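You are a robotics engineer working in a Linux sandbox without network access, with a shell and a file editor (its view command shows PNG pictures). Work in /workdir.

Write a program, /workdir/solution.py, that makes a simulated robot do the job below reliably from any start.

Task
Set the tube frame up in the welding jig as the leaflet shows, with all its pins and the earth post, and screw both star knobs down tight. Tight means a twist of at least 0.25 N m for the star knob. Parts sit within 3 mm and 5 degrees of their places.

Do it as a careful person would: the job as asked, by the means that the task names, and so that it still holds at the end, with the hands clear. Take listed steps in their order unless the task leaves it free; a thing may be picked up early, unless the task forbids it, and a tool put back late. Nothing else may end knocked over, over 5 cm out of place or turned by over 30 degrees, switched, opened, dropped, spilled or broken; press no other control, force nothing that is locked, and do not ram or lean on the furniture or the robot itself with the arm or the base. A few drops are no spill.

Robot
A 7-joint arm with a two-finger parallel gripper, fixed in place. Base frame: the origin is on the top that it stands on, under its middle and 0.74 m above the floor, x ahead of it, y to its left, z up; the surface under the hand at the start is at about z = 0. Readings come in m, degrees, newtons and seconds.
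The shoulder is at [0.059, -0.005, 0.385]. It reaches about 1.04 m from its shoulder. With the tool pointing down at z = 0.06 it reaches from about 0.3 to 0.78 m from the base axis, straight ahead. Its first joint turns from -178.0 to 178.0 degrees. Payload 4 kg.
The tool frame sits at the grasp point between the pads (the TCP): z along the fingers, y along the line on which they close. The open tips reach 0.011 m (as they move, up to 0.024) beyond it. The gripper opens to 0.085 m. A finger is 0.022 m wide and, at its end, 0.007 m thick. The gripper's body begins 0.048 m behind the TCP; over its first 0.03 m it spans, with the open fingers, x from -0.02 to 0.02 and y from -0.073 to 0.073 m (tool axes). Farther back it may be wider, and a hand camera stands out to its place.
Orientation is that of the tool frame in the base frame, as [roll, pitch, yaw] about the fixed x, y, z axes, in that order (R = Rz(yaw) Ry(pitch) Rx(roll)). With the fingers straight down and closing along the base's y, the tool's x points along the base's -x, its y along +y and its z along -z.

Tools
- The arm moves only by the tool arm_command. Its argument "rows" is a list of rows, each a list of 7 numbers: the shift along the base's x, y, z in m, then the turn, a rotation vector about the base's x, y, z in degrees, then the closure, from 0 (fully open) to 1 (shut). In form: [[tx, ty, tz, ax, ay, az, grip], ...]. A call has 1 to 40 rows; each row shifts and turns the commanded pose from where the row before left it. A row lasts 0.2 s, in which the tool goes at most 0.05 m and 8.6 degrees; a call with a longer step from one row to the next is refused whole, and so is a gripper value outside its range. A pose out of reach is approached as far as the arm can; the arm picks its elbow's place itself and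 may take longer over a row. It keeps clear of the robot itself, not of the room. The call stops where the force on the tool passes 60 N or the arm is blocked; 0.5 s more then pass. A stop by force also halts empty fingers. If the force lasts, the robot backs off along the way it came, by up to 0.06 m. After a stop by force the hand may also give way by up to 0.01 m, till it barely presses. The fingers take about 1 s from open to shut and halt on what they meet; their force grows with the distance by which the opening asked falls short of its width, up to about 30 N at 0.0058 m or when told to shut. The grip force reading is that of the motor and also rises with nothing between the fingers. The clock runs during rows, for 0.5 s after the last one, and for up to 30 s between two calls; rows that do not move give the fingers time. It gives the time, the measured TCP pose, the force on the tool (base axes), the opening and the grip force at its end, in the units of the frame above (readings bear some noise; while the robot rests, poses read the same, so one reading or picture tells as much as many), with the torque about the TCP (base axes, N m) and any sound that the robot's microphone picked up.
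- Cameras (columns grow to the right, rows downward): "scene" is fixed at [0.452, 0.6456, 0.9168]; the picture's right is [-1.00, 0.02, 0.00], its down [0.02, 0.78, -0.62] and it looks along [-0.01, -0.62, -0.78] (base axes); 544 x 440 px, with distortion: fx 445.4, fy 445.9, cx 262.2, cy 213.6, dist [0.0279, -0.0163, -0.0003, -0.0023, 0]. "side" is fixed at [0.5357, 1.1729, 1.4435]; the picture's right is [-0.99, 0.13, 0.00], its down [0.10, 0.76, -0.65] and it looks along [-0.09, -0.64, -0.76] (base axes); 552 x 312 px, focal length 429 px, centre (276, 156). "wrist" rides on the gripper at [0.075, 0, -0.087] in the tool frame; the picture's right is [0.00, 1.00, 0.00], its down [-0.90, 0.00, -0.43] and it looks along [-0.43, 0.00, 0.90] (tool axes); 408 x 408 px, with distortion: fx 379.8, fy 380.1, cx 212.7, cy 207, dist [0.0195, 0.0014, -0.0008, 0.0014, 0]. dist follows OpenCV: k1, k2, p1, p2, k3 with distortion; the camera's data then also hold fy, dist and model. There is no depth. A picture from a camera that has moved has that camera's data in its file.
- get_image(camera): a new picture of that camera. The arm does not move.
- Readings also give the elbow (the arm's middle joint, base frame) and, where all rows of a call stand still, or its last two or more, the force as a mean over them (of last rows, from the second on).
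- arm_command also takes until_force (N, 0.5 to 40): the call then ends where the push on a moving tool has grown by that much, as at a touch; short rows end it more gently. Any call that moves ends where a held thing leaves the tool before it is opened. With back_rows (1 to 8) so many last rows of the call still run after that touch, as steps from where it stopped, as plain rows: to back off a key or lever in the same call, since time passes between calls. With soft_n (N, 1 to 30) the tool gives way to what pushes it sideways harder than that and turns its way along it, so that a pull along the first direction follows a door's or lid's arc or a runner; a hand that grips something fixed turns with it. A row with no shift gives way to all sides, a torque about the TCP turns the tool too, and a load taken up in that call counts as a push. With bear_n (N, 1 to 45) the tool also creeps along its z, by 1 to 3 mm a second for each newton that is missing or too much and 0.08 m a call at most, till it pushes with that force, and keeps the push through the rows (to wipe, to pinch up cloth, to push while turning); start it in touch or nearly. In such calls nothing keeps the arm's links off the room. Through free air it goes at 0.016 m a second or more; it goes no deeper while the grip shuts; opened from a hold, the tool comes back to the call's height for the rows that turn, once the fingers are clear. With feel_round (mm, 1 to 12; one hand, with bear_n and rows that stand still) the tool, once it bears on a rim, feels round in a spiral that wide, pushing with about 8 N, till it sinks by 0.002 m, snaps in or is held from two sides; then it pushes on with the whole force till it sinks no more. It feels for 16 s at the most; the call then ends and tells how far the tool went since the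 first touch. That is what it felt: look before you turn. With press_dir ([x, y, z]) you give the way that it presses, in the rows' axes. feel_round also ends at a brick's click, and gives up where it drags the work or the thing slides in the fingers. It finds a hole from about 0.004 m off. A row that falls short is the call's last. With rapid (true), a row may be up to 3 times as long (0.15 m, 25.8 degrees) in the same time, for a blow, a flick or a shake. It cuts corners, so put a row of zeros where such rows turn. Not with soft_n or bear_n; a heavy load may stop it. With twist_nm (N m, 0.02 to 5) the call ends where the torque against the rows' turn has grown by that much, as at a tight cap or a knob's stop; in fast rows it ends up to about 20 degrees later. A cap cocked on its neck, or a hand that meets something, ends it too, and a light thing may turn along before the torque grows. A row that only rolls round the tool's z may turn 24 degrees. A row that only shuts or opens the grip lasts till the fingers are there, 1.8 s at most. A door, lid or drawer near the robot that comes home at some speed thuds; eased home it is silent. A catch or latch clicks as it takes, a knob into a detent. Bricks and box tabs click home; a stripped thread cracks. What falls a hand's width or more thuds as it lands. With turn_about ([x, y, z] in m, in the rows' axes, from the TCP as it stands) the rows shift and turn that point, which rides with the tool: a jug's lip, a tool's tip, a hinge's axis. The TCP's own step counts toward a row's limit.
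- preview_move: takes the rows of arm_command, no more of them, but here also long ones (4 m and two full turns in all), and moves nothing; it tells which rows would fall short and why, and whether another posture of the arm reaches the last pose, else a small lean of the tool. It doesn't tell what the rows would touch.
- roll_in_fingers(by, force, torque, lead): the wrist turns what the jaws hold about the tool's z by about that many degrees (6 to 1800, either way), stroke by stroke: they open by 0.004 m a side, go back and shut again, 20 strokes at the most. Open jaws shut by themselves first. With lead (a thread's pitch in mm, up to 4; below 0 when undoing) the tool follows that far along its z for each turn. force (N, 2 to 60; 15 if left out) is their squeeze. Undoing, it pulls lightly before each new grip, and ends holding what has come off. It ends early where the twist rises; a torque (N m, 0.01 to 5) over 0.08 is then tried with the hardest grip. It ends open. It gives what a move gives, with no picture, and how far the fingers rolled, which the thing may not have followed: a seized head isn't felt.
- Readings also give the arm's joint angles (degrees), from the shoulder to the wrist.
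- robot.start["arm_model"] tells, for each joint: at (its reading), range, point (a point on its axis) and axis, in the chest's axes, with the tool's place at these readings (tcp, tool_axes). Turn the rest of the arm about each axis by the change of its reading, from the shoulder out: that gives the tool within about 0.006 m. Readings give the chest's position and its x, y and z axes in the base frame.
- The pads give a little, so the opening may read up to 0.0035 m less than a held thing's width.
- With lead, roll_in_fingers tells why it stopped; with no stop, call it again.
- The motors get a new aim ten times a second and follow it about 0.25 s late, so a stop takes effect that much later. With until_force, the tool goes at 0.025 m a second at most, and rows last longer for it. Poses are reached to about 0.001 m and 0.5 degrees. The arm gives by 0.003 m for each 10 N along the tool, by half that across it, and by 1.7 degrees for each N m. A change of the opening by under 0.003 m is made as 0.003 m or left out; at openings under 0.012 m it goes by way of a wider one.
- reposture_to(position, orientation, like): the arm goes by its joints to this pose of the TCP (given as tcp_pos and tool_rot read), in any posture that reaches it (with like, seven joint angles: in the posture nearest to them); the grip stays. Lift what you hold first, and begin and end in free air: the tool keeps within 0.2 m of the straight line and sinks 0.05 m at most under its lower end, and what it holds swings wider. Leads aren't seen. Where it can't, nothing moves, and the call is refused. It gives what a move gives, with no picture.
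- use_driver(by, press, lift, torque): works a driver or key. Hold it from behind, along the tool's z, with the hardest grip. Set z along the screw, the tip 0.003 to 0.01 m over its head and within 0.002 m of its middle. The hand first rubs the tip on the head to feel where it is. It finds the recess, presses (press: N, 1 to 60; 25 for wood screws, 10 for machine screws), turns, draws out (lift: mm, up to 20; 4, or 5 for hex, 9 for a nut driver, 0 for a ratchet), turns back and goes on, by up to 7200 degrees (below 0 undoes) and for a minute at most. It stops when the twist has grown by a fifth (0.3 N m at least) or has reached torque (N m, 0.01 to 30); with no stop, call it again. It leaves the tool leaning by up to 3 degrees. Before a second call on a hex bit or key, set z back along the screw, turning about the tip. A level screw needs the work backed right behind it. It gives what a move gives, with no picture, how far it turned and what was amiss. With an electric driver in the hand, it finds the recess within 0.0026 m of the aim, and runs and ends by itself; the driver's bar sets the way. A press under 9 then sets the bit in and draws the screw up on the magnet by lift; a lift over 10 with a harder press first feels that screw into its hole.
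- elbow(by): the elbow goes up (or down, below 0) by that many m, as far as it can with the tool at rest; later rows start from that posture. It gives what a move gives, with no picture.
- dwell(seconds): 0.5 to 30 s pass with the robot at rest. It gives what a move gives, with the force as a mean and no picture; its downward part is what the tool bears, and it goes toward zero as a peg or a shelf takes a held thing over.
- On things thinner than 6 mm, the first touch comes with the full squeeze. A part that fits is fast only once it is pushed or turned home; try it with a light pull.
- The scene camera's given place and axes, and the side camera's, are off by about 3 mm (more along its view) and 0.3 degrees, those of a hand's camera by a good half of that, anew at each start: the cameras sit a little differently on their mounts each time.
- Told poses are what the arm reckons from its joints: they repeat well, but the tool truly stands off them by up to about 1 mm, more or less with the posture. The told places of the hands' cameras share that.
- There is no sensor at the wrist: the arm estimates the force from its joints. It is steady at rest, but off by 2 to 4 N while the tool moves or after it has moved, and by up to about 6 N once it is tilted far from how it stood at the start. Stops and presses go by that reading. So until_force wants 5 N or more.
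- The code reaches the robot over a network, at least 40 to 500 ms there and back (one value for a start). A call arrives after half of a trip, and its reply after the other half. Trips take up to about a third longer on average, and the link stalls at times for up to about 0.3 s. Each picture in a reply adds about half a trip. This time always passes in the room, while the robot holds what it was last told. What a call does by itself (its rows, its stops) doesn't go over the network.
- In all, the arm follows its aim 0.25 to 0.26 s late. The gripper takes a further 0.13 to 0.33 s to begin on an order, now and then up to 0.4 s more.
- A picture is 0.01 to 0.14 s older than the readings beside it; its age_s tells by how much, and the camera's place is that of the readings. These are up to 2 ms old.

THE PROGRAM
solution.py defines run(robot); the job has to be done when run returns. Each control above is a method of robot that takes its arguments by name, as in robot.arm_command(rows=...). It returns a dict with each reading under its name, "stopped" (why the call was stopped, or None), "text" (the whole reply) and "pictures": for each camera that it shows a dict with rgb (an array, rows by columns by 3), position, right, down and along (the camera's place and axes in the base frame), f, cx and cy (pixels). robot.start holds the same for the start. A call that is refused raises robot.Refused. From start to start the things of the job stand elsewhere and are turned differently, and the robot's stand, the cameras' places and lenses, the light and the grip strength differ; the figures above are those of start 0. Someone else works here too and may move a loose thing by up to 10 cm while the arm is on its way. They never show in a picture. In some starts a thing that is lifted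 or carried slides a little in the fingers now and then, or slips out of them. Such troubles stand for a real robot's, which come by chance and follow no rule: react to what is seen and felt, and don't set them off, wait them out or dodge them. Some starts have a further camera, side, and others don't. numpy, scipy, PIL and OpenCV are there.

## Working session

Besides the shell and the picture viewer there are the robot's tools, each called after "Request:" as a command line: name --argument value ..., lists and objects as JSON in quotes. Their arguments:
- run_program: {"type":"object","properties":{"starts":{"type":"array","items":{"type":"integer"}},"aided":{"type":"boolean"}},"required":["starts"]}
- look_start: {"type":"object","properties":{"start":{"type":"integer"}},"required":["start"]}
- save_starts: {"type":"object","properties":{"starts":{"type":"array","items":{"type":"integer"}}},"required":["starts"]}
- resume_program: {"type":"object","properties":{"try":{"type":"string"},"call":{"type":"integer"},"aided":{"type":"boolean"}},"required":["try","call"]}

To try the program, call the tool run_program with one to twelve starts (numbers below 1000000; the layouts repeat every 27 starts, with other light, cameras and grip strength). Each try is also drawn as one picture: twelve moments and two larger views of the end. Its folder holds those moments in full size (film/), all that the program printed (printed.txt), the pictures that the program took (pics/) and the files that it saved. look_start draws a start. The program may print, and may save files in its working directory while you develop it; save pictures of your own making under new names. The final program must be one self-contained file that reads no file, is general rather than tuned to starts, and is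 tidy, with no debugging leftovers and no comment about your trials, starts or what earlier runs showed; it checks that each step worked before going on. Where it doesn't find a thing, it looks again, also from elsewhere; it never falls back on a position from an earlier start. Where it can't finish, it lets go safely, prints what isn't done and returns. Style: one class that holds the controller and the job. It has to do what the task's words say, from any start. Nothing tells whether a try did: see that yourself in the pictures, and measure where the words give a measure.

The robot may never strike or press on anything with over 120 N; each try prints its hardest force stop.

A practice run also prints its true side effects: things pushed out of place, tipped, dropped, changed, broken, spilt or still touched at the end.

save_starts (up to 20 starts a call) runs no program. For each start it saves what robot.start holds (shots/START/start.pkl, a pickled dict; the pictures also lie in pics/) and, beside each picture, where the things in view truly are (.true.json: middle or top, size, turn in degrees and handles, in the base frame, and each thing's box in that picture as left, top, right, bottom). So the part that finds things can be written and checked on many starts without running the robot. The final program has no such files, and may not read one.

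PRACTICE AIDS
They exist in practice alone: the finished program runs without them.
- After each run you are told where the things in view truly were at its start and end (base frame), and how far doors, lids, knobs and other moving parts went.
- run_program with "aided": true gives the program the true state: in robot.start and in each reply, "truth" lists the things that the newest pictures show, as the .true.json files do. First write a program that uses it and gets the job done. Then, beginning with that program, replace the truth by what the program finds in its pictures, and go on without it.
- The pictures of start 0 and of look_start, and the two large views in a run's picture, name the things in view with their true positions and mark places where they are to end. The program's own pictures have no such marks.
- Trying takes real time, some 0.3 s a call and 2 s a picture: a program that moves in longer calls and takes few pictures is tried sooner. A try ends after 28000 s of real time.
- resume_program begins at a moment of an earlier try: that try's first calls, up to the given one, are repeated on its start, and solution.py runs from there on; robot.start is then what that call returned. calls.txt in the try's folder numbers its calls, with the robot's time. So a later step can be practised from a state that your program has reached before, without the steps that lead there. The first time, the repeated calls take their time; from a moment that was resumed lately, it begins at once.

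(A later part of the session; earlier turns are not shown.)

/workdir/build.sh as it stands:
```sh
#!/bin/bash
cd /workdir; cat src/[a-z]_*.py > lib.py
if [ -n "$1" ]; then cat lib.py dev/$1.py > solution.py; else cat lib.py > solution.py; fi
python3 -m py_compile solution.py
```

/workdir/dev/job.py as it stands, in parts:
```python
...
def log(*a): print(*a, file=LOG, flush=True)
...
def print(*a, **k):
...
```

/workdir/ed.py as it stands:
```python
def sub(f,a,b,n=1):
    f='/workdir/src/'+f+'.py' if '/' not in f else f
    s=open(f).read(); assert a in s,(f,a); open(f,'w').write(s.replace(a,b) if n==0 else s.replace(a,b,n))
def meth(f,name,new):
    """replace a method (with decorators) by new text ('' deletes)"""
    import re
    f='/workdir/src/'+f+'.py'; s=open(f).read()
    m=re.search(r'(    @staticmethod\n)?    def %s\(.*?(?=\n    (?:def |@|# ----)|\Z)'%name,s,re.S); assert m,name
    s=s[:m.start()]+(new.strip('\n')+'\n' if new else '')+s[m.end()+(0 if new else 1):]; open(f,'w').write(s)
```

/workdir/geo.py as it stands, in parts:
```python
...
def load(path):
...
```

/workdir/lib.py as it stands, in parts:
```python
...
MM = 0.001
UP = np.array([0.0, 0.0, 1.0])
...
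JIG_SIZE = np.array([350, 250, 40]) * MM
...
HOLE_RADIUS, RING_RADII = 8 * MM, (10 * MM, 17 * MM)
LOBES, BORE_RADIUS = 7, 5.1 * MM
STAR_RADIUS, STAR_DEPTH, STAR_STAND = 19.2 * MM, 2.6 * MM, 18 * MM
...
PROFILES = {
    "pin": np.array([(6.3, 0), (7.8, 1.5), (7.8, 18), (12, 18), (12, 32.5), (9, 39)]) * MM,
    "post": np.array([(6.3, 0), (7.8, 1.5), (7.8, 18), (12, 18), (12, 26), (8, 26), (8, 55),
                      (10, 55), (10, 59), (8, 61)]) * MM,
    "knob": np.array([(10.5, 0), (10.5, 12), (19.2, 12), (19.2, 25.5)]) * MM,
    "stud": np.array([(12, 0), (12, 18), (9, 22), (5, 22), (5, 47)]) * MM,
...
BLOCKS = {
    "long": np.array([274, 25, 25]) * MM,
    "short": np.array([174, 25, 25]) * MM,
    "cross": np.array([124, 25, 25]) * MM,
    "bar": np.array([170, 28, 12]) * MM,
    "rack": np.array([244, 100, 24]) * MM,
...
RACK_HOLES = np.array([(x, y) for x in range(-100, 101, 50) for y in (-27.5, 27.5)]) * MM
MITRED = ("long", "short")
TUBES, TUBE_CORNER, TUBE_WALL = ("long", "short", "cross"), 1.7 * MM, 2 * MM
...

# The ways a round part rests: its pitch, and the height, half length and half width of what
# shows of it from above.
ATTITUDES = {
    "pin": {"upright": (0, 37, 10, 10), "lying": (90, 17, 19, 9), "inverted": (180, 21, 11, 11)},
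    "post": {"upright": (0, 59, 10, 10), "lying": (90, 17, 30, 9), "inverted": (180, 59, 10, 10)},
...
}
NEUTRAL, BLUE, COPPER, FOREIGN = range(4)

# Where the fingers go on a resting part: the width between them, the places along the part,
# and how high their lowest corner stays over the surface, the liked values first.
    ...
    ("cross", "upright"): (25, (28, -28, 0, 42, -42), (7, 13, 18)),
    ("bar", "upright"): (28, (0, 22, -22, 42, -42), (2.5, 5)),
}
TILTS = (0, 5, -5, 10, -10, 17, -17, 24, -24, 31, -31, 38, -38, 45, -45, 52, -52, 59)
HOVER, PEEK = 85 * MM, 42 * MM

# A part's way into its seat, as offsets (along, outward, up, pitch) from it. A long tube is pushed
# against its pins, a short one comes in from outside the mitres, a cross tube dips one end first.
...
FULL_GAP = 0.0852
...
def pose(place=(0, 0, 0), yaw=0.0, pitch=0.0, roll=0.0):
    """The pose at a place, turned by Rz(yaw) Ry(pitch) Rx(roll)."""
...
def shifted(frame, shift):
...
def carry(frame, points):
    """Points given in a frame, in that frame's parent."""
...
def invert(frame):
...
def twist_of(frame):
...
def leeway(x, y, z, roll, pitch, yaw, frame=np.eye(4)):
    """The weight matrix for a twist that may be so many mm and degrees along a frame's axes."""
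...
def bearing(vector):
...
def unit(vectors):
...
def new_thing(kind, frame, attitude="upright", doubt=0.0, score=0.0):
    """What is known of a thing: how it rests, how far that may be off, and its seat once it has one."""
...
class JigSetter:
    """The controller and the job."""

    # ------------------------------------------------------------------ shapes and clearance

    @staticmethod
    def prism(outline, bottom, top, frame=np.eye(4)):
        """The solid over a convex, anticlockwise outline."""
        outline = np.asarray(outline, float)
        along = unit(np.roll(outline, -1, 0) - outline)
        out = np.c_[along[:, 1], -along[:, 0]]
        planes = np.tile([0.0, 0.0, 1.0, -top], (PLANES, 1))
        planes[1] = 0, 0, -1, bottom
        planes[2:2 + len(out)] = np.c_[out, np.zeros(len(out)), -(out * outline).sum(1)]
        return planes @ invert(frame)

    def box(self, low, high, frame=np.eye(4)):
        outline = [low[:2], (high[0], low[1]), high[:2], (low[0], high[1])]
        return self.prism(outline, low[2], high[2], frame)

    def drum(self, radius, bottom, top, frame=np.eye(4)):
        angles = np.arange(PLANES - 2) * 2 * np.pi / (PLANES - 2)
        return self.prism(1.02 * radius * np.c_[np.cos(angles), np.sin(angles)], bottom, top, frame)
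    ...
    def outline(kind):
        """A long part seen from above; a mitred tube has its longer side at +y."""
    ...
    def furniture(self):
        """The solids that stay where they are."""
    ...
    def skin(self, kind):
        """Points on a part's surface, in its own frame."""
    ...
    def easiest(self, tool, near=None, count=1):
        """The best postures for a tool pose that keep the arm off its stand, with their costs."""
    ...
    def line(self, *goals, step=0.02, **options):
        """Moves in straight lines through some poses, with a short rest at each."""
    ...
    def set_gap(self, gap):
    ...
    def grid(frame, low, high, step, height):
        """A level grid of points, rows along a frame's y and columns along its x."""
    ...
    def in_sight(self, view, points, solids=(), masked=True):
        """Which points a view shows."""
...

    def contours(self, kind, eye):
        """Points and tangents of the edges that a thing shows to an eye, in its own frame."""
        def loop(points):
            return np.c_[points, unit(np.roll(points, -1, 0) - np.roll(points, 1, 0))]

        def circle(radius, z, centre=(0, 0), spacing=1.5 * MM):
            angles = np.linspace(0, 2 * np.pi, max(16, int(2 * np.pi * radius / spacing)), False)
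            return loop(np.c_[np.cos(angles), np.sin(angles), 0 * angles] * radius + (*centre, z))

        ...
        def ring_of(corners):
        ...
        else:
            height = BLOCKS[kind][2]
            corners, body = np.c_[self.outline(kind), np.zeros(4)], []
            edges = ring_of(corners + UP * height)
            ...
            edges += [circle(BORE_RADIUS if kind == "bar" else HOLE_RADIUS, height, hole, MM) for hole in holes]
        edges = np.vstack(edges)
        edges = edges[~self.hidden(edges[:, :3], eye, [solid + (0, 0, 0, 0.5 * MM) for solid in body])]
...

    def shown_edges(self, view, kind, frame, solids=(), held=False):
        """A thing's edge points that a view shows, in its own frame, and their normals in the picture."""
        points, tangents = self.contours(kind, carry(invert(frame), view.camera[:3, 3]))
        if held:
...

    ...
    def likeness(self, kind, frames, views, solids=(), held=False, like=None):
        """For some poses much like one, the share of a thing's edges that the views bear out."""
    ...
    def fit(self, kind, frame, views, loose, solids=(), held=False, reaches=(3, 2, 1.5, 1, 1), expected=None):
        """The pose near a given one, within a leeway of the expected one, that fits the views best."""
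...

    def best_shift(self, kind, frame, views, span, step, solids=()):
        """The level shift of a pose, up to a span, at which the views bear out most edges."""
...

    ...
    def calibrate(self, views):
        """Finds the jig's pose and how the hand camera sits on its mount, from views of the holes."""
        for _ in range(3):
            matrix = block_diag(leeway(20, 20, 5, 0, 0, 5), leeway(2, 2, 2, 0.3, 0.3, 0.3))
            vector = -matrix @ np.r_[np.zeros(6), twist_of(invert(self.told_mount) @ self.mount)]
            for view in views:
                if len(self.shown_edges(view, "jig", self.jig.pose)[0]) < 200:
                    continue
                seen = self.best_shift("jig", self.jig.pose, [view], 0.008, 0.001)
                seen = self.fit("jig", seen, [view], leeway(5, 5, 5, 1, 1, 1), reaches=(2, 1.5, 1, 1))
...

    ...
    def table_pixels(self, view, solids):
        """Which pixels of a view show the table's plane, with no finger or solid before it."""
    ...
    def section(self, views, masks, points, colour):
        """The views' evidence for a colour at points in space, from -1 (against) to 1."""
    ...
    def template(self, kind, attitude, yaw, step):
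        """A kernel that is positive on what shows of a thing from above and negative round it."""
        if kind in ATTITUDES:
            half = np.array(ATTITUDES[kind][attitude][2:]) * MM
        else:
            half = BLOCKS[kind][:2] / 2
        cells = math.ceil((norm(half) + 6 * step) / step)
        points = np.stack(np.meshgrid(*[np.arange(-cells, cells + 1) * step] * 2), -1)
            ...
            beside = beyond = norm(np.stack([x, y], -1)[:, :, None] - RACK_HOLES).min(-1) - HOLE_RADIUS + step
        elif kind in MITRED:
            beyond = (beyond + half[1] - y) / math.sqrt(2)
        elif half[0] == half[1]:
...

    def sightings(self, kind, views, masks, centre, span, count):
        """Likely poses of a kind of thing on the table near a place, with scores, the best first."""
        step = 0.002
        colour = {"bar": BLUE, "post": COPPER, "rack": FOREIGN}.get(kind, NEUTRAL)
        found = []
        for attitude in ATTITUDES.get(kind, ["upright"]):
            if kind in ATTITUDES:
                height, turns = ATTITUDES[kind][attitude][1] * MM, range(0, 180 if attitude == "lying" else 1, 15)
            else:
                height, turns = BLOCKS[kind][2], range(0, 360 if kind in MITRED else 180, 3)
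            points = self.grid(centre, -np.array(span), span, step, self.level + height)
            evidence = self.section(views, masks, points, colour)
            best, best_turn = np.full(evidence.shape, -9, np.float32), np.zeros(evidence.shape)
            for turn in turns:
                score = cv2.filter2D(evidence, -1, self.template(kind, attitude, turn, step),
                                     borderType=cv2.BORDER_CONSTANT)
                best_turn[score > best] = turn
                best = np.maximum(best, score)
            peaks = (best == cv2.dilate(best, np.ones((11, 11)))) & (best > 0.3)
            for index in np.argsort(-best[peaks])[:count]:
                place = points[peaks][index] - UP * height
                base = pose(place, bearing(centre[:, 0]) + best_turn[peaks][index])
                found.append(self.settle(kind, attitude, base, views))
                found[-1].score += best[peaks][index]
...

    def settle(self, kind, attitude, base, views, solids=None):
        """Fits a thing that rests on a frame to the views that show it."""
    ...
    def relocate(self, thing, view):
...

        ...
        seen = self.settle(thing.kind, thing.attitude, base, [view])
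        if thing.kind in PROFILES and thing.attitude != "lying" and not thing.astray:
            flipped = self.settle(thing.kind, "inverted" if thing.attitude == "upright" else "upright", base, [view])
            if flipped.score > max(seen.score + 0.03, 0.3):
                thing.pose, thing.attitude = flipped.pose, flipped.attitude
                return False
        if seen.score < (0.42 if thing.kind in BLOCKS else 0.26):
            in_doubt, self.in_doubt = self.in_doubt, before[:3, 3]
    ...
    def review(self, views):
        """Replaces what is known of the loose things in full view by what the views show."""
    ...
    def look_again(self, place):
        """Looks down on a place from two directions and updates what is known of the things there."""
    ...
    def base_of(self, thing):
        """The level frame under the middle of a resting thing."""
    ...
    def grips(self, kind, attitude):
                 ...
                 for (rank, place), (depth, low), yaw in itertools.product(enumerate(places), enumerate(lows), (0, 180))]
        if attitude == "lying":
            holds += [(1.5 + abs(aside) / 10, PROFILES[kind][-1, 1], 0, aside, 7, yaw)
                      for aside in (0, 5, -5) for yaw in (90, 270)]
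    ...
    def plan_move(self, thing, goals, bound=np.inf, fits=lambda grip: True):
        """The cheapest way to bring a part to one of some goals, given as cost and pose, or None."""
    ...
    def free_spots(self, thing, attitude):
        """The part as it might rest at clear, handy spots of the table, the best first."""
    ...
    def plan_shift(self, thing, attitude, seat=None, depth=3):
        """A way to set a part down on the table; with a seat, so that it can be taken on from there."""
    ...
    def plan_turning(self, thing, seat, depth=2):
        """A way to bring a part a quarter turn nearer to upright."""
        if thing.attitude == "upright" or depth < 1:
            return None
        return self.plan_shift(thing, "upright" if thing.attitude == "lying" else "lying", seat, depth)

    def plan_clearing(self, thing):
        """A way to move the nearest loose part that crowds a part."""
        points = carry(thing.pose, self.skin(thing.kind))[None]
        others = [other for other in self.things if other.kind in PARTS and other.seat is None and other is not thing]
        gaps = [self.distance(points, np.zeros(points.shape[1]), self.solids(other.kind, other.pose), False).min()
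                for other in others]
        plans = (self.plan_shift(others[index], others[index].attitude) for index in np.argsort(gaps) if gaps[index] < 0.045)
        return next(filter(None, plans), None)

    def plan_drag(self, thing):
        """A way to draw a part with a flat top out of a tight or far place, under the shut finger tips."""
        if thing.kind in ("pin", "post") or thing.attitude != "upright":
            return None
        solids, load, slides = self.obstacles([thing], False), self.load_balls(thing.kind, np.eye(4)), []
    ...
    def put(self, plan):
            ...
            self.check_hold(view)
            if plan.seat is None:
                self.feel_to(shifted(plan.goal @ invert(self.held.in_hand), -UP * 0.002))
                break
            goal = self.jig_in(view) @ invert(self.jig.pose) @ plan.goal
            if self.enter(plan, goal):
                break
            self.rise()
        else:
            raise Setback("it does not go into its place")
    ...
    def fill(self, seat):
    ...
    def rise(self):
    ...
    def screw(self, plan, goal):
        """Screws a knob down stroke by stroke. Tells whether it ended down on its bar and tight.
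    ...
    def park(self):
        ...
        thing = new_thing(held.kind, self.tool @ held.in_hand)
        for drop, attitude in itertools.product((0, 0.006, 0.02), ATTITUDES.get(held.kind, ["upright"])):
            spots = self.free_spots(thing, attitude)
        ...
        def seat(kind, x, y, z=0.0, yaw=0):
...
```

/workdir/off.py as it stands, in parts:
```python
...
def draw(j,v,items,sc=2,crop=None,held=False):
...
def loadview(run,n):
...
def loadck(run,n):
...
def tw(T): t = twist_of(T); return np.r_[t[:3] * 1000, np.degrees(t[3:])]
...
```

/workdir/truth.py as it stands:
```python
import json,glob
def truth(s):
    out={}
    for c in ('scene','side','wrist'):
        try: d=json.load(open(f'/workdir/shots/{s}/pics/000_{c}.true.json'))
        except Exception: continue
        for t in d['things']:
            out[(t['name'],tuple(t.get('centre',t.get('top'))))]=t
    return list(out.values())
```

View /workdir/v/a.png

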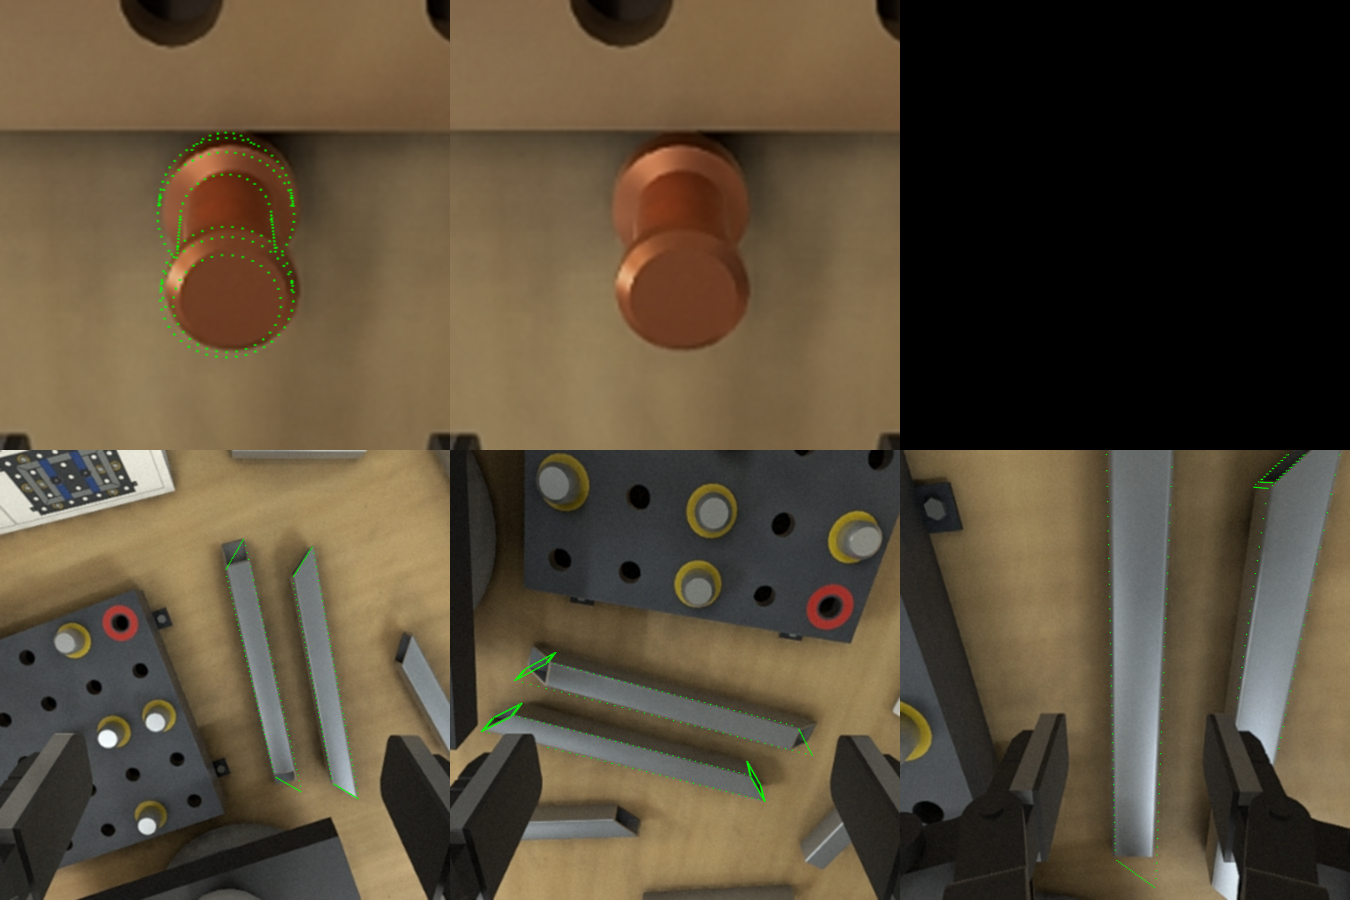

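```bash
cd /workdir; python3 - <<'E'
from ed import *
sub('e_fit','''            matrix = block_diag(leeway(20, 20, 5, 0, 0, 5), leeway(2, 2, 2, 0.3, 0.3, 0.3))
            vector = -matrix @ np.r_[np.zeros(6), twist_of(invert(self.told_mount) @ self.mount)]
''','''            matrix = block_diag(leeway(20, 20, ZS, 0, 0, 5), leeway(2, 2, 2, 0.3, 0.3, 0.3))
            vector = -matrix @ np.r_[UP * (self.jig.pose[2, 3] - JIG_SIZE[2]), np.zeros(3),
                                     twist_of(invert(self.told_mount) @ self.mount)]
''')
E
./build.sh; cat > t34.py <<'E'
from off import *
import sys
for r in sorted(glob.glob('runs/025_*')):
    run=r[5:]; j,seats=loadck(run,0); L=open(f'/workdir/runs/{run}/log.txt').read(); n0=int(L.split('=== SEAT 0')[1].split('call')[1].split()[0])
    V=[loadview(run,n) for n in sorted(int(f[-7:-4]) for f in glob.glob(f'/workdir/runs/{run}/view*.pkl')) if n<=n0]
    out=[]
    for zs in (5,0.5,0.2):
        lib.ZS=zs
        for v in V: v.camera=v.tool@j.mount
        j.calibrate(V[:-2])
        res=[tw(invert(j.jig.pose)@j.fit('jig',j.jig.pose,[v],leeway(5,5,5,0.01,0.01,1)))[:3] for v in V if len(j.shown_edges(v,'jig',j.jig.pose)[0])>200]
        out.append('%5.2f %s rms %s'%(j.level*1000,tw(invert(j.told_mount)@j.mount)[:3].round(1),np.sqrt(np.mean(np.square(res),0)).round(2)))
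    h=[float(l.split('[')[1].split(']')[0].split()[2]) for l in L.split('\n') if l.startswith('HOLD')]
    print(run[4:],' | '.join(out),'hold z %.2f'%np.median(h))
E
OMP_NUM_THREADS=1 python3 t34.py
```

```text
start0  1.07 [1.4 2.1 2.9] rms [0.19 0.14 0.17] |  0.18 [1.4 1.8 3.7] rms [0.19 0.11 0.38] |  0.03 [1.4 1.7 3.8] rms [0.18 0.1  0.11] hold z 0.24
start10  0.63 [1.1 0.  1.8] rms [0.16 0.24 0.13] |  0.12 [ 1.1 -0.2  2.2] rms [0.14 0.24 0.28] |  0.02 [ 1.1 -0.2  2.3] rms [0.14 0.24 0.14] hold z 0.29
start11  0.96 [ 1.  -0.   1.6] rms [0.15 0.16 0.19] |  0.19 [ 1.  -0.3  2.3] rms [0.16 0.15 0.36] |  0.04 [ 1.  -0.4  2.4] rms [0.16 0.15 0.17] hold z 0.27
start14 -0.33 [-1.6 -0.6 -1.4] rms [0.15 0.28 0.18] | -0.04 [-1.6 -0.5 -1.7] rms [0.14 0.27 0.29] | -0.01 [-1.6 -0.5 -1.7] rms [0.14 0.27 0.19] hold z 0.45
start20  0.92 [0.5 0.6 3.5] rms [0.2  0.3  0.21] |  0.15 [0.5 0.3 4.2] rms [0.17 0.29 0.25] |  0.03 [0.5 0.2 4.3] rms [0.14 0.28 0.14] hold z 0.33
start22  0.00 [-0.1  0.8 -0.5] rms [0.18 0.17 0.25] |  0.00 [-0.1  0.8 -0.5] rms [0.18 0.17 0.25] |  0.00 [-0.1  0.8 -0.5] rms [0.18 0.17 0.25] hold z 0.56
start25 -0.81 [-1.1 -0.1 -1.5] rms [0.2  0.19 0.21] | -0.17 [-1.   0.1 -2.1] rms [0.19 0.19 0.36] | -0.03 [-1.   0.2 -2.2] rms [0.19 0.19 0.2 ] hold z 0.32
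start26 -1.79 [ 1.2  0.6 -2.2] rms [0.26 0.26 0.26] | -0.20 [ 1.3  1.3 -3.7] rms [0.25 0.22 0.94] | -0.03 [ 1.3  1.3 -3.8] rms [0.24 0.19 0.26] hold z 0.46
start3 -0.10 [ 0.7 -0.1 -0.7] rms [0.19 0.14 0.2 ] | -0.01 [ 0.7 -0.1 -0.8] rms [0.19 0.14 0.23] | -0.00 [ 0.7 -0.1 -0.8] rms [0.19 0.14 0.2 ] hold z 0.22
start4 -0.69 [-1.4 -0.3 -1. ] rms [0.16 0.39 0.26] | -0.11 [-1.4 -0.1 -1.5] rms [0.13 0.4  0.35] | -0.02 [-1.4 -0.  -1.6] rms [0.13 0.39 0.24] hold z 0.34
start7 -1.07 [ 1.7 -0.9 -0.5] rms [0.18 0.4  0.08] | -0.12 [ 1.8 -0.5 -1.4] rms [0.2  0.42 0.5 ] | -0.02 [ 1.8 -0.4 -1.5] rms [0.21 0.43 0.09] hold z 0.47
start8  3.20 [-1.   0.3  3.9] rms [0.26 0.27 0.24] |  0.43 [-1.  -0.8  6.5] rms [0.22 0.18 1.41] |  0.08 [-1.  -1.   6.8] rms [0.18 0.16 0.33] hold z 0.32
```

```bash
cd /workdir && python3 - <<'E'
from ed import *
sub('e_fit','leeway(20, 20, ZS, 0, 0, 5), leeway(2, 2, 2, 0.3, 0.3, 0.3)','leeway(20, 20, 0.3, 0, 0, 5), leeway(2, 2, 4, 0.3, 0.3, 0.3)')
E
./build.sh; cat > t34.py <<'E'
from off import *
import sys
for r in sorted(glob.glob('runs/025_*')):
    run=r[5:]; j,seats=loadck(run,0); L=open(f'/workdir/runs/{run}/log.txt').read(); n0=int(L.split('=== SEAT 0')[1].split('call')[1].split()[0])
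    V=[loadview(run,n) for n in sorted(int(f[-7:-4]) for f in glob.glob(f'/workdir/runs/{run}/view*.pkl')) if n<=n0]
    out=[]; j.mount=j.told_mount; j.jig.pose[2,3]=0.04
    for vs in (V[:-5],V[:-2],V[:-2]):
        for v in V: v.camera=v.tool@j.mount
        j.calibrate(vs)
        res=[tw(invert(j.jig.pose)@j.fit('jig',j.jig.pose,[v],leeway(5,5,5,0.01,0.01,1)))[:3] for v in vs if len(j.shown_edges(v,'jig',j.jig.pose)[0])>200]
        out.append('%5.2f %s rms %s'%(j.level*1000,tw(invert(j.told_mount)@j.mount)[:3].round(1),np.sqrt(np.mean(np.square(res),0)).round(2)))
    print(run[4:],' | '.join(out))
E
OMP_NUM_THREADS=1 python3 t34.py | head -12
cat > t35.py <<'E'
from off import *
import sys
def loaddrop(run,n):
    j,seats=loadck(run,0); kind,R,V,things,T=pickle.load(open(f'/workdir/runs/{run}/drop{n}.pkl','rb')); j.things=things; j.jig=things[0]
    return j,kind,R,V,T
def alldrops(pat='023'):
    return [(f.split('/')[1],int(f[-5])) for f in sorted(glob.glob(f'runs/{pat}*/drop*.pkl'))]
if __name__=='__main__':
    ims=[]
    for a in sys.argv[1:]:
        s,n=a.split(':'); j,kind,R,V,T=loaddrop('023_start'+s,int(n))
        for r,v in zip(R,V):
            ims.append(cv2.resize(v.rgb[...,::-1].astype(np.uint8),(340,340)))
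            d=np.abs(np.log(cv2.GaussianBlur(v.rgb,(0,0),0.8)+12)-np.log(cv2.GaussianBlur(r.rgb,(0,0),0.8)+12))
            ims.append(cv2.resize((d[...,::-1]*400).clip(0,255).astype(np.uint8),(340,340)))
            print(a,kind,tw(invert(r.camera)@v.camera))
    cv2.imwrite('v/a.png',np.vstack([np.hstack(ims[i:i+4]) for i in range(0,len(ims),4)]))
E
python3 - <<'E'
from t35 import *
print([(r[9:],n,loaddrop(r,n)[1]) for r,n in alldrops()])
E
```

```text
start0  0.02 [1.  1.8 3.8] rms [0.03 0.07 0.02] |  0.02 [1.4 1.7 3.9] rms [0.09 0.1  0.13] |  0.02 [1.4 1.7 3.9] rms [0.09 0.1  0.13]
start10  0.02 [ 1.1 -0.   2.1] rms [0.17 0.09 0.13] |  0.02 [ 1.1 -0.2  2.4] rms [0.15 0.13 0.11] |  0.02 [ 1.1 -0.2  2.4] rms [0.15 0.13 0.12]
start11  0.01 [ 0.6 -0.1  2.3] rms [0.03 0.07 0.24] |  0.04 [ 1.  -0.4  2.4] rms [0.1  0.12 0.19] |  0.04 [ 1.  -0.4  2.4] rms [0.1  0.12 0.18]
start14 -0.01 [-1.  -0.5 -1.8] rms [0.14 0.22 0.11] |  0.01 [-1.6 -0.5 -1.8] rms [0.14 0.21 0.15] |  0.01 [-1.6 -0.5 -1.8] rms [0.14 0.21 0.15]
start20  0.02 [0.8 0.2 4.3] rms [0.09 0.07 0.09] | -0.00 [0.5 0.2 4.4] rms [0.13 0.17 0.11] | -0.00 [0.5 0.2 4.4] rms [0.13 0.17 0.11]
start22 -0.02 [-0.4  1.1 -0.5] rms [0.1  0.16 0.41] |  0.01 [-0.1  0.8 -0.5] rms [0.11 0.14 0.29] |  0.01 [-0.1  0.8 -0.5] rms [0.1  0.14 0.29]
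start25 -0.02 [-0.6  0.2 -2.3] rms [0.07 0.11 0.17] | -0.04 [-1.   0.2 -2.2] rms [0.16 0.17 0.2 ] | -0.04 [-1.   0.2 -2.2] rms [0.16 0.17 0.2 ]
start26 -0.03 [ 1.   1.1 -3.7] rms [0.04 0.25 0.02] | -0.02 [ 1.3  1.4 -3.9] rms [0.14 0.1  0.2 ] | -0.02 [ 1.3  1.4 -3.9] rms [0.14 0.1  0.2 ]
start3 -0.00 [ 0.5 -0.3 -0.9] rms [0.16 0.05 0.14] |  0.01 [ 0.7 -0.1 -0.8] rms [0.22 0.14 0.15] |  0.01 [ 0.7 -0.1 -0.8] rms [0.22 0.14 0.15]
start4 -0.02 [-1.   0.3 -1.4] rms [0.08 0.13 0.19] | -0.02 [-1.4 -0.  -1.6] rms [0.12 0.14 0.25] | -0.02 [-1.4 -0.  -1.6] rms [0.12 0.14 0.25]
start7 -0.01 [ 1.   0.1 -1.5] rms [0.09 0.18 0.03] | -0.02 [ 1.8 -0.4 -1.5] rms [0.23 0.21 0.08] | -0.02 [ 1.8 -0.4 -1.5] rms [0.23 0.21 0.08]
start8  0.04 [-1.  -0.9  6.8] rms [0.06 0.2  0.26] |  0.07 [-1.  -1.   6.9] rms [0.15 0.15 0.27] |  0.07 [-1.  -1.   6.9] rms [0.15 0.15 0.27]
[('10', 1, 'pin'), ('10', 2, 'long'), ('10', 3, 'bar'), ('10', 4, 'post'), ('14', 0, 'pin'), ('14', 1, 'pin'), ('14', 2, 'short'), ('14', 4, 'bar'), ('15', 0, 'pin'), ('15', 1, 'pin'), ('15', 2, 'cross'), ('15', 3, 'short'), ('15', 4, 'bar'), ('18', 0, 'pin'), ('18', 1, 'pin'), ('18', 2, 'post'), ('18', 3, 'cross'), ('18', 4, 'bar'), ('19', 0, 'pin'), ('19', 1, 'pin'), ('19', 2, 'bar'), ('19', 4, 'long'), ('2', 0, 'pin'), ('2', 2, 'short'), ('2', 4, 'post'), ('20', 0, 'pin'), ('20', 1, 'pin'), ('20', 2, 'bar'), ('20', 4, 'post'), ('21', 0, 'pin'), ('21', 1, 'pin'), ('21', 2, 'short'), ('21', 4, 'bar'), ('22', 0, 'pin'), ('22', 2, 'knob'), ('22', 4, 'post'), ('3', 0, 'pin'), ('3', 1, 'pin'), ('3', 2, 'bar'), ('3', 3, 'cross'), ('3', 4, 'short'), ('4', 0, 'pin'), ('4', 1, 'pin'), ('4', 2, 'cross'), ('4', 3, 'long'), ('4', 4, 'short'), ('8', 0, 'pin'), ('8', 1, 'pin'), ('8', 2, 'cross'), ('8', 4, 'knob')]
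```

```bash
cd /workdir && python3 t35.py 15:3 4:3 22:2 8:4
```

```text
15:3 short [ 0.5033  0.6831 -0.308   0.2005 -0.1271  0.0495]
15:3 short [-0.2081  0.1535 -0.2291  0.2004 -0.0894 -0.0431]
4:3 long [ 0.014  -0.3546  0.3945 -0.0006  0.0381 -0.0924]
4:3 long [-0.0822 -0.1793  0.1778 -0.101   0.0438  0.1303]
22:2 knob [-0.3335  0.2907 -0.1176  0.0999  0.0378 -0.0926]
22:2 knob [-0.2834 -0.1498 -0.116   0.0984  0.0869  0.2641]
8:4 knob [ 0.0216 -0.196   0.4601 -0.0001  0.0372 -0.0928]
8:4 knob [ 0.4855 -0.1017 -0.0613 -0.0013  0.047  -0.0882]
```

View /workdir/v/a.png

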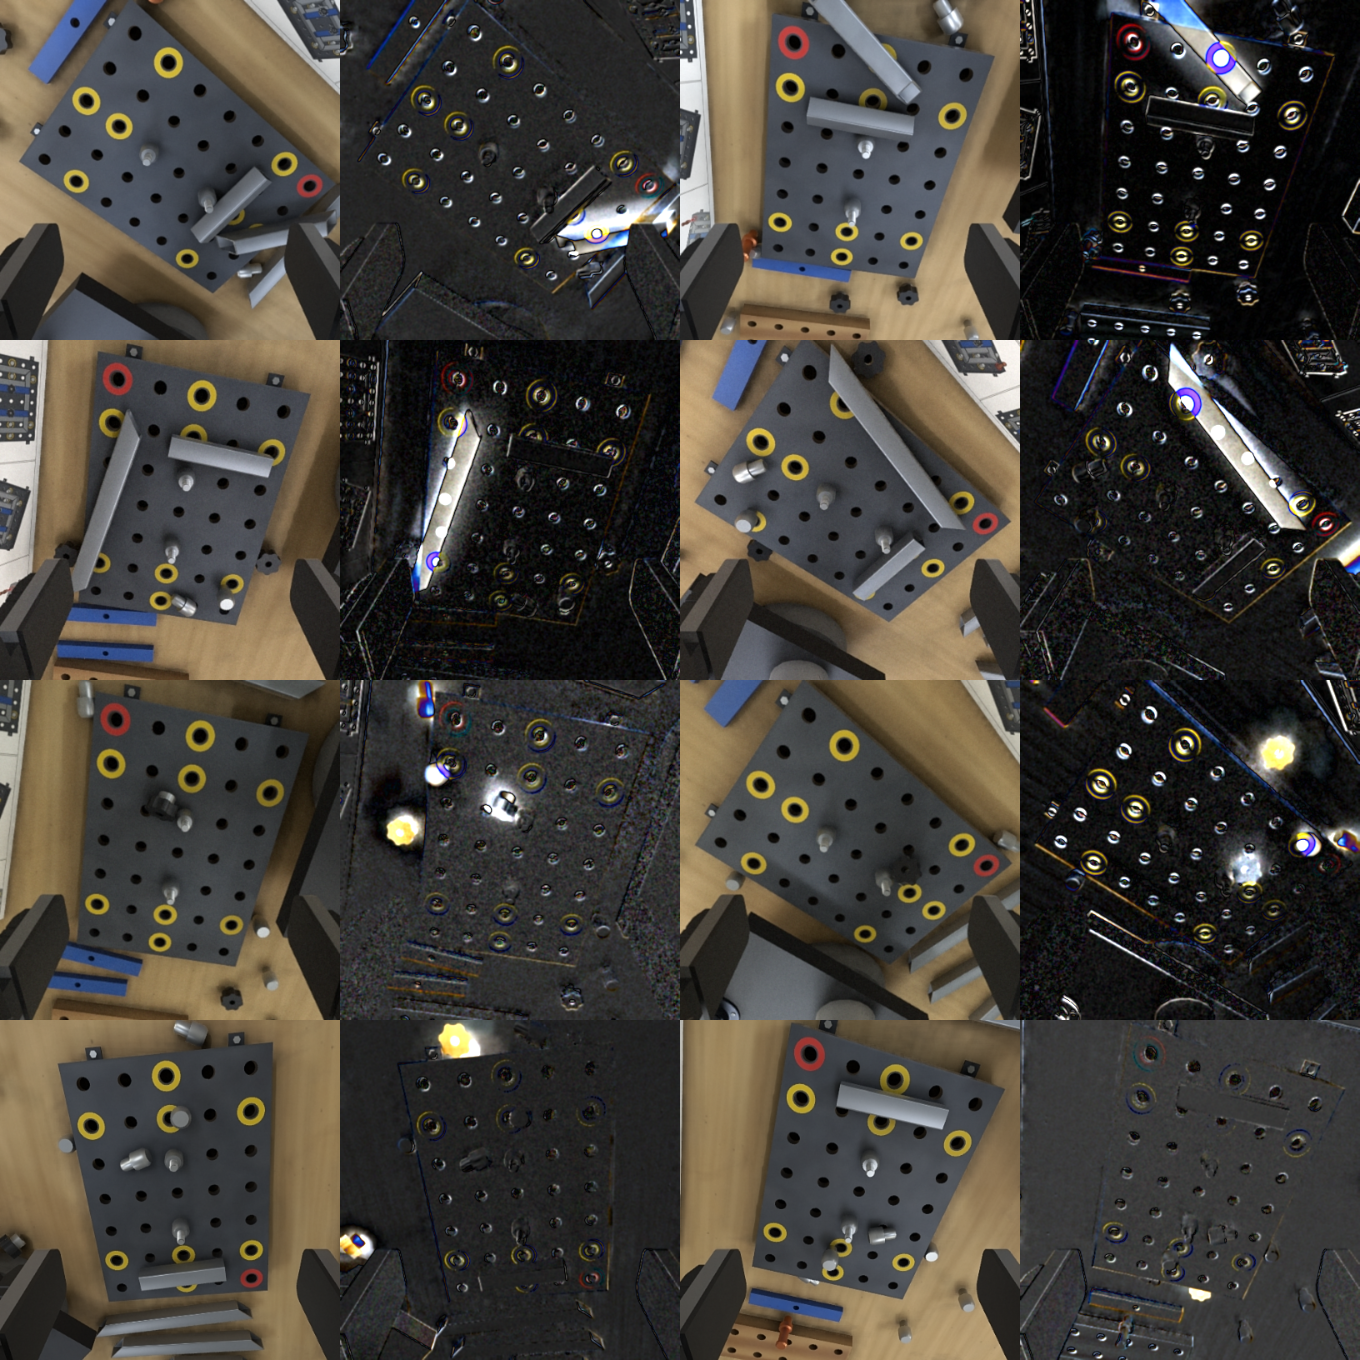

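```bash
cd /workdir && cat > t36.py <<'E'
from off import *
import re,sys
for f in sorted(glob.glob('runs/0*/log.txt')):
    run=f.split('/')[1]
    if int(run[:3])<int(sys.argv[1]): continue
    L=open(f).read().split('\n'); out=[]
    try: j,_=loadck(run,0)
    except Exception: continue
    picks=0
    for i,l in enumerate(L):
        if re.match(r'SAID.*has slipped',l):
            k=i
            while not L[k].startswith(' #'): k-=1
            m=re.search(r'-> \[(.*?)\]',L[k]); p=np.array([float(x) for x in m.group(1).split()])/1000
            q=carry(invert(j.jig.pose),p); on=(np.abs(q[:2])<JIG_SIZE[:2]/2+0.01).all()
            n=0; kk=k
            while kk>0 and not ('0.0, 0.0, 0.0, 0.0, 0.0, 0.0, 1.0]' in L[kk] and 'gap 0.0' not in L[kk]): kk-=1; n+=L[kk].startswith(' #')
            out.append(f"{l.split()[1][:5]}{'R' if 'repos' in L[k] else 'l'}{n} z{p[2]*1000:.0f}{' JIG' if on else ''}")
    if out: print(run,'; '.join(out))
E
python3 t36.py 10
```

```text
022_start1 crossl1 z118
022_start11 pin:l1 z131
022_start25 pin:l1 z131
022_start6 pin:l1 z132; pin:l1 z116; bar:l1 z118; bar:l6 z110 JIG
023_start2 itl2 z95
023_start20 itl2 z117
023_start22 itl3 z146
025_start11 shortl2 z89; shortl2 z118
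025_start20 pin:l3 z159 JIG; pin:l2 z132; crossl2 z117; crossl3 z181; knob:l2 z120; knob:l2 z114; post:l2 z129
025_start22 pin:l3 z202; long:l2 z98; long:l2 z90; shortl2 z93
025_start3 pin:l2 z130; pin:l3 z249; pin:l2 z129; crossl3 z137
```

```bash
cd /workdir && cp -r src /tmp/src_025 && python3 - <<'E'
from ed import *
sub('a_head','''# The ways a round part rests: its pitch, and the height, half length and half width of what
# shows of it from above.
ATTITUDES = {
''','''# The ways a thing rests: a round one's pitch or a long one's roll, then the height, half length
# and half width of what shows of it from above.
ATTITUDES = {
    "long": {"upright": (0, 25, 137, 12.5), "lying": (-90, 25, 137, 12.5), "inverted": (90, 25, 137, 12.5)},
    "short": {"upright": (0, 25, 87, 12.5), "lying": (-90, 25, 87, 12.5), "inverted": (90, 25, 87, 12.5)},
    "cross": {"upright": (0, 25, 62, 12.5)},
    "bar": {"upright": (0, 12, 85, 14), "lying": (90, 28, 85, 6)},
    "rack": {"upright": (0, 24, 122, 50)},
''')
sub('a_head','''    ("bar", "upright"): (28, (0, 22, -22, 42, -42), (2.5, 5)),
}
''','''    ("bar", "upright"): (28, (0, 22, -22, 42, -42), (2.5, 5)),
    ("bar", "lying"): (12, (0, 22, -22), (18,)),
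    **{(kind, attitude): (25, (0, 20, -20), (18,)) for kind in MITRED for attitude in ("lying", "inverted")},
}
TIPPING = 56
''')
sub('a_head','NEUTRAL, BLUE, COPPER, FOREIGN = range(4)\n','NEUTRAL, BLUE, COPPER, FOREIGN = range(4)\nCOLOURS = {"bar": BLUE, "post": COPPER, "rack": FOREIGN}\n')
# contours
sub('e_fit','''    def contours(self, kind, eye):
        """Points and tangents of the edges that a thing shows to an eye, in its own frame."""''','''    def contours(self, kind, eye, up):
        """Points and tangents of the edges that a thing shows to an eye, all in its own frame."""''')
s=open('src/e_fit.py').read()
a=s.index('            height = BLOCKS[kind][2]\n'); b=s.index('        edges = np.vstack(edges)')
s=s[:a]+'''            height, feet, body = BLOCKS[kind][2], np.c_[self.outline(kind), np.zeros(4)], []
            normals = np.array([-UP, (0, 1, 0), UP, (0, -1, 0)])
            top = np.argmax(normals @ up)
            ends = np.array([(a, b, b + UP * height, a + UP * height) for a, b in (feet[[0, 3]], feet[[1, 2]])])
            ends = np.roll(ends, 3 - top, 1)
            edges = ring_of(ends[[0, 1, 1, 0], [0, 0, 3, 3]])
            for side in edges[::2] if kind in TUBES else []:
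                side[:, :3] -= normals[top] * TUBE_CORNER
            for face, sign in zip(ends, (-1, 1)) if kind != "rack" else ():
                if sign * unit(np.cross(face[1] - face[0], face[3] - face[0])) @ unit(eye - face[1]) > 0.1:
                    edges += ring_of(face)[:3]
                    if kind in TUBES:
                        edges += ring_of(face + (face.mean(0) - face) * 2 * TUBE_WALL / height)
            holes = {"bar": [(0, 0)], "rack": RACK_HOLES}.get(kind, []) if top % 2 == 0 else []
            edges += [circle(BORE_RADIUS if kind == "bar" else HOLE_RADIUS, height * top / 2, hole, MM) for hole in holes]
'''+s[b:]
s=s.replace("self.contours(kind, carry(invert(frame), view.camera[:3, 3]))","self.contours(kind, carry(invert(frame), view.camera[:3, 3]), frame[2, :3])")
open('src/e_fit.py','w').write(s)
meth('e_fit','best_shift','''    def best_shift(self, kind, frame, views, spans, step, solids=()):
        """The level shift of a pose, along and across its x, at which the views bear out most edges."""
        along, across = [np.arange(-round(span / step), round(span / step) + 1) * step for span in spans]
        level = pose(yaw=bearing(frame[:, 0]))
        frames = [shifted(frame, carry(level, (x, y, 0))) for x in along for y in across]
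        return frames[int(np.argmax(self.likeness(kind, frames, views, solids, like=frame)))]
''')
sub('e_fit','[view], 0.008, 0.001)','[view], (0.008, 0.008), 0.001)')
meth('f_find','resting','''    @staticmethod
    def resting(kind, attitude):
        """A thing's pose in a level frame on the surface under its middle."""
        angle, top = ATTITUDES[kind][attitude][:2]
        if kind in BLOCKS:
            return pose((0, 0, top * MM / 2), roll=angle) @ pose((0, 0, -BLOCKS[kind][2] / 2))
        girth, height = PROFILES[kind].max(0)
        girth = STAR_STAND if kind == "knob" else girth
        return pose((0, 0, girth if attitude == "lying" else height / 2), pitch=angle) @ pose((0, 0, -height / 2))
''')
sub('f_find','''        if kind in ATTITUDES:
            half = np.array(ATTITUDES[kind][attitude][2:]) * MM
        else:
            half = BLOCKS[kind][:2] / 2
''','''        half = np.array(ATTITUDES[kind][attitude][2:]) * MM
''')
sub('f_find','        elif kind in MITRED:\n','        elif kind in MITRED and attitude == "upright":\n')
meth('f_find','sightings','''    def sightings(self, kind, views, masks, centre, span, count):
        """Likely poses of a kind of thing on the table near a place, with scores, the best first."""
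        step, found = 0.002, []
        for attitude, (_, top, length, width) in ATTITUDES[kind].items():
            if kind in PROFILES:
                turns = range(0, 1 if length == width else 180, 15)
            else:
                turns = range(0, 360 if kind in MITRED and attitude == "upright" else 180, 3)
            points = self.grid(centre, -np.array(span), span, step, self.level + top * MM)
            evidence = self.section(views, masks, points, COLOURS.get(kind, NEUTRAL))
            best, best_turn = np.full(evidence.shape, -9, np.float32), np.zeros(evidence.shape)
            for turn in turns:
                score = cv2.filter2D(evidence, -1, self.template(kind, attitude, turn, step),
                                     borderType=cv2.BORDER_CONSTANT)
                best_turn[score > best] = turn
                best = np.maximum(best, score)
            peaks = (best == cv2.dilate(best, np.ones((11, 11)))) & (best > 0.3)
            for index in np.argsort(-best[peaks])[:count]:
                base = pose(points[peaks][index] - UP * top * MM, bearing(centre[:, 0]) + best_turn[peaks][index])
                found.append(self.settle(kind, attitude, base, views))
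                found[-1].score += best[peaks][index]
        return sorted(found, key=lambda sighting: -sighting.score)
''')
meth('f_find','settle','''    def settle(self, kind, attitude, base, views, along=0.006):
        """Fits a thing that rests on a frame to the views that show it, searching so far along it."""
        solids = self.furniture()
        views = [view for view in views if self.in_sight(view, carry(base, self.skin(kind)), solids).any()]
        lying, best = attitude == "lying" and kind in PROFILES, None
        for turn, spin in itertools.product((0, 180)[:1 + lying], np.arange(4 if kind == "knob" else 1) * 90 / LOBES):
            rest = self.resting(kind, attitude) @ pose(yaw=spin)
            expected = base @ pose(yaw=turn) @ rest
            frame = self.best_shift(kind, expected, views, (along, 0.006), 0.0012, solids)
            frame = self.fit(kind, frame, views, leeway(5, 5, 0, 0, 0, 8, invert(rest)), solids, expected=expected)
            edges = self.likeness(kind, frame, views, solids)[0]
            if best is None or edges > best.score:
                best = new_thing(kind, frame @ pose(yaw=-spin * lying), attitude, 0.0015, edges)
        return best

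    def rival(self, thing, views):
        """The best fit of a part in another attitude that looks much alike from above, or None."""
        ways = []
        if thing.kind in MITRED:
            ways = [("upright", 180), ("upright", 0), ("lying", 0), ("inverted", 0)]
        elif thing.kind in PROFILES and thing.attitude != "lying":
            ways = [("upright", 0), ("inverted", 0)]
        fits = [self.settle(thing.kind, attitude, self.base_of(thing) @ pose(yaw=turn), views)
                for attitude, turn in ways if (attitude, turn) != (thing.attitude, 0)]
        return max(fits, key=lambda other: other.score, default=None)
''')
sub('f_find','''        if thing.kind in PROFILES and thing.attitude != "lying" and not thing.astray:
            flipped = self.settle(thing.kind, "inverted" if thing.attitude == "upright" else "upright", base, [view])
            if flipped.score > max(seen.score + 0.03, 0.3):
                thing.pose, thing.attitude = flipped.pose, flipped.attitude
                return False
''','''        rival = self.rival(thing, [view])
        if rival and rival.score > max(seen.score + 0.03, 0.3):
            thing.pose, thing.attitude = rival.pose, rival.attitude
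            return False
''')
sub('g_plan','        if attitude == "lying":\n            holds +=','        if attitude == "lying" and kind in PROFILES:\n            holds +=')
sub('g_plan','''        if thing.attitude == "upright" or depth < 1:
            return None
        return self.plan_shift(thing, "upright" if thing.attitude == "lying" else "lying", seat, depth)
''','''        if thing.attitude == "upright" or depth < 1:
            return None
        if thing.kind in BLOCKS:
            return self.plan_tipping(thing)
        return self.plan_shift(thing, "upright" if thing.attitude == "lying" else "lying", seat, depth)

    def plan_tipping(self, thing):
        """A way to set a long part on one of its edges, leaning so far that it tips over when let go."""
        half, rest = ATTITUDES[thing.kind][thing.attitude][3] * MM, self.resting(thing.kind, thing.attitude)
        leans = [pose((0, side * half), roll=-side * TIPPING) @ pose((0, -side * half)) @ rest for side in (1, -1)]
        plan = self.plan_move(thing, [(rank / 4, self.base_of(spot) @ pose(yaw=turn) @ lean)
                                      for rank, spot in enumerate(self.free_spots(thing, thing.attitude))
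                                      for lean in leans for turn in (0, 180)] or [(np.inf, thing.pose)])
        if plan is not None:
            plan.attitude = None
        return plan
''')
sub('h_handle','''        if plan.seat is None:
            self.things.append(new_thing(kind, plan.goal, plan.attitude, 0.0015))
        elif kind == "knob":
            self.fill(plan.seat)
            plan.seat.loose = not self.screw(plan, goal)
        self.set_gap(plan.release)
        self.rise()
''','''        if plan.seat is not None and kind == "knob":
            self.fill(plan.seat)
            plan.seat.loose = not self.screw(plan, goal)
        self.set_gap(plan.release)
        if plan.attitude is None:
            self.line(self.aim @ pose((0, 0, -0.04)), step=0.004)
        self.rise()
        if plan.attitude is None:
            self.set_gap(FULL_GAP)
            self.look_again(plan.goal[:3, 3])
        elif plan.seat is None:
            self.things.append(new_thing(kind, plan.goal, plan.attitude, 0.0015))
''')
sub('h_handle','ATTITUDES.get(held.kind, ["upright"])','ATTITUDES[held.kind]')
E
./build.sh; grep -n "ATTITUDES\|solids=None" lib.py | cut -c1-150; cat > t37.py <<'E'
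from off import *
import time
j,seats=loadck('025_start22',8)
V=[loadview('025_start22',n) for n in (263,265)]
t0=time.time(); j.review(V); print(time.time()-t0)
for t in j.things:
    if t.kind in BLOCKS: print(t.kind,t.attitude,t.pose[:3,3]*1000,round(float(t.score),2))
masks=[j.table_pixels(v,j.furniture()) for v in V]
for t in j.sightings('long',V,masks,pose((0.27,-0.13)),np.full(2,0.3),3): print('  ',t.attitude,t.pose[:3,3]*1000,round(float(t.score),2),j.likeness('long',t.pose,V,j.furniture()))
t=[t for t in j.things if t.kind=='long' and t.attitude!='upright'][0]
v=loadview('025_start22',279); print(j.settle('long',t.attitude,j.base_of(t),[v]).score,j.rival(t,[v]).score)
t0=time.time(); p=j.plan_tipping(t); print(time.time()-t0,p.cost,tw(p.goal),tw(p.goal@invert(p.in_hand)),p.release,j.easiest(p.goal@invert(p.in_hand)))
ims=[cv2.resize(draw(j,v,[(t.kind,t.pose) for t in j.things if t.kind in BLOCKS],2),(450,450)) for v in V+[v]]
cv2.imwrite('v/a.png',np.hstack(ims))
E
OMP_NUM_THREADS=1 python3 t37.py
```

```text
60:ATTITUDES = {
1063:        angle, top = ATTITUDES[kind][attitude][:2]
1072:        half = np.array(ATTITUDES[kind][attitude][2:]) * MM
1094:        for attitude, (_, top, length, width) in ATTITUDES[kind].items():
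1516:        half, rest = ATTITUDES[thing.kind][thing.attitude][3] * MM, self.resting(thing.kind, thing.attitude)
1763:        for drop, attitude in itertools.product((0, 0.006, 0.02), ATTITUDES[held.kind]):
3.0191614627838135
rack upright [309.8325 535.1047   0.0219] 1.77
bar upright [375.9314 374.9323   0.0219] 1.66
bar upright [394.6175 436.234    0.0219] 1.6
short upright [ 364.5152 -369.7118    0.0219] 1.58
short upright [ 171.9496 -276.2042    0.0219] 1.56
cross upright [ 540.6453 -228.7972    0.0219] 1.49
cross upright [ 470.9318 -217.8931    0.0219] 1.4
long upright [ 241.4283 -171.4051    0.0219] 1.52
long lying [ 271.4391 -125.2687   12.5219] 1.45
   upright [ 241.4165 -171.4263    0.0219] 1.52 [0.6189]
   lying [ 274.4749 -100.3925   12.5219] 1.45 [0.5853]
   inverted [ 269.1099 -125.6506   12.5219] 1.36 [0.4956]
   inverted [ 246.9876 -184.3777   12.5219] 1.34 [0.4946]
   upright [ 270.4229 -112.967     0.0219] 1.33 [0.5366]
   lying [ 244.3886 -159.084    12.5219] 1.1 [0.2541]
   inverted [ 123.4616 -273.4825   12.5219] 0.9 [0.5004]
   upright [ 132.3906 -284.977     0.0219] 0.71 [0.2841]
   lying [ 131.2362 -297.1186   12.5219] 0.69 [0.2932]
0.4616502325037227 0.3785569019480855
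0.4725925922393799 0.9177325114134842 [ 12.7589 423.9272   7.0118 -24.9224 -29.4036  96.175 ] [  26.9923  446.5655   34.0624  -86.6747 -102.2596   54.3724] 0.033 (array([[ 62.3345,  75.1289,  -5.903 ,  80.7331, -41.498 ,  68.2365,  65.4192]]), array([0.3349]))
```

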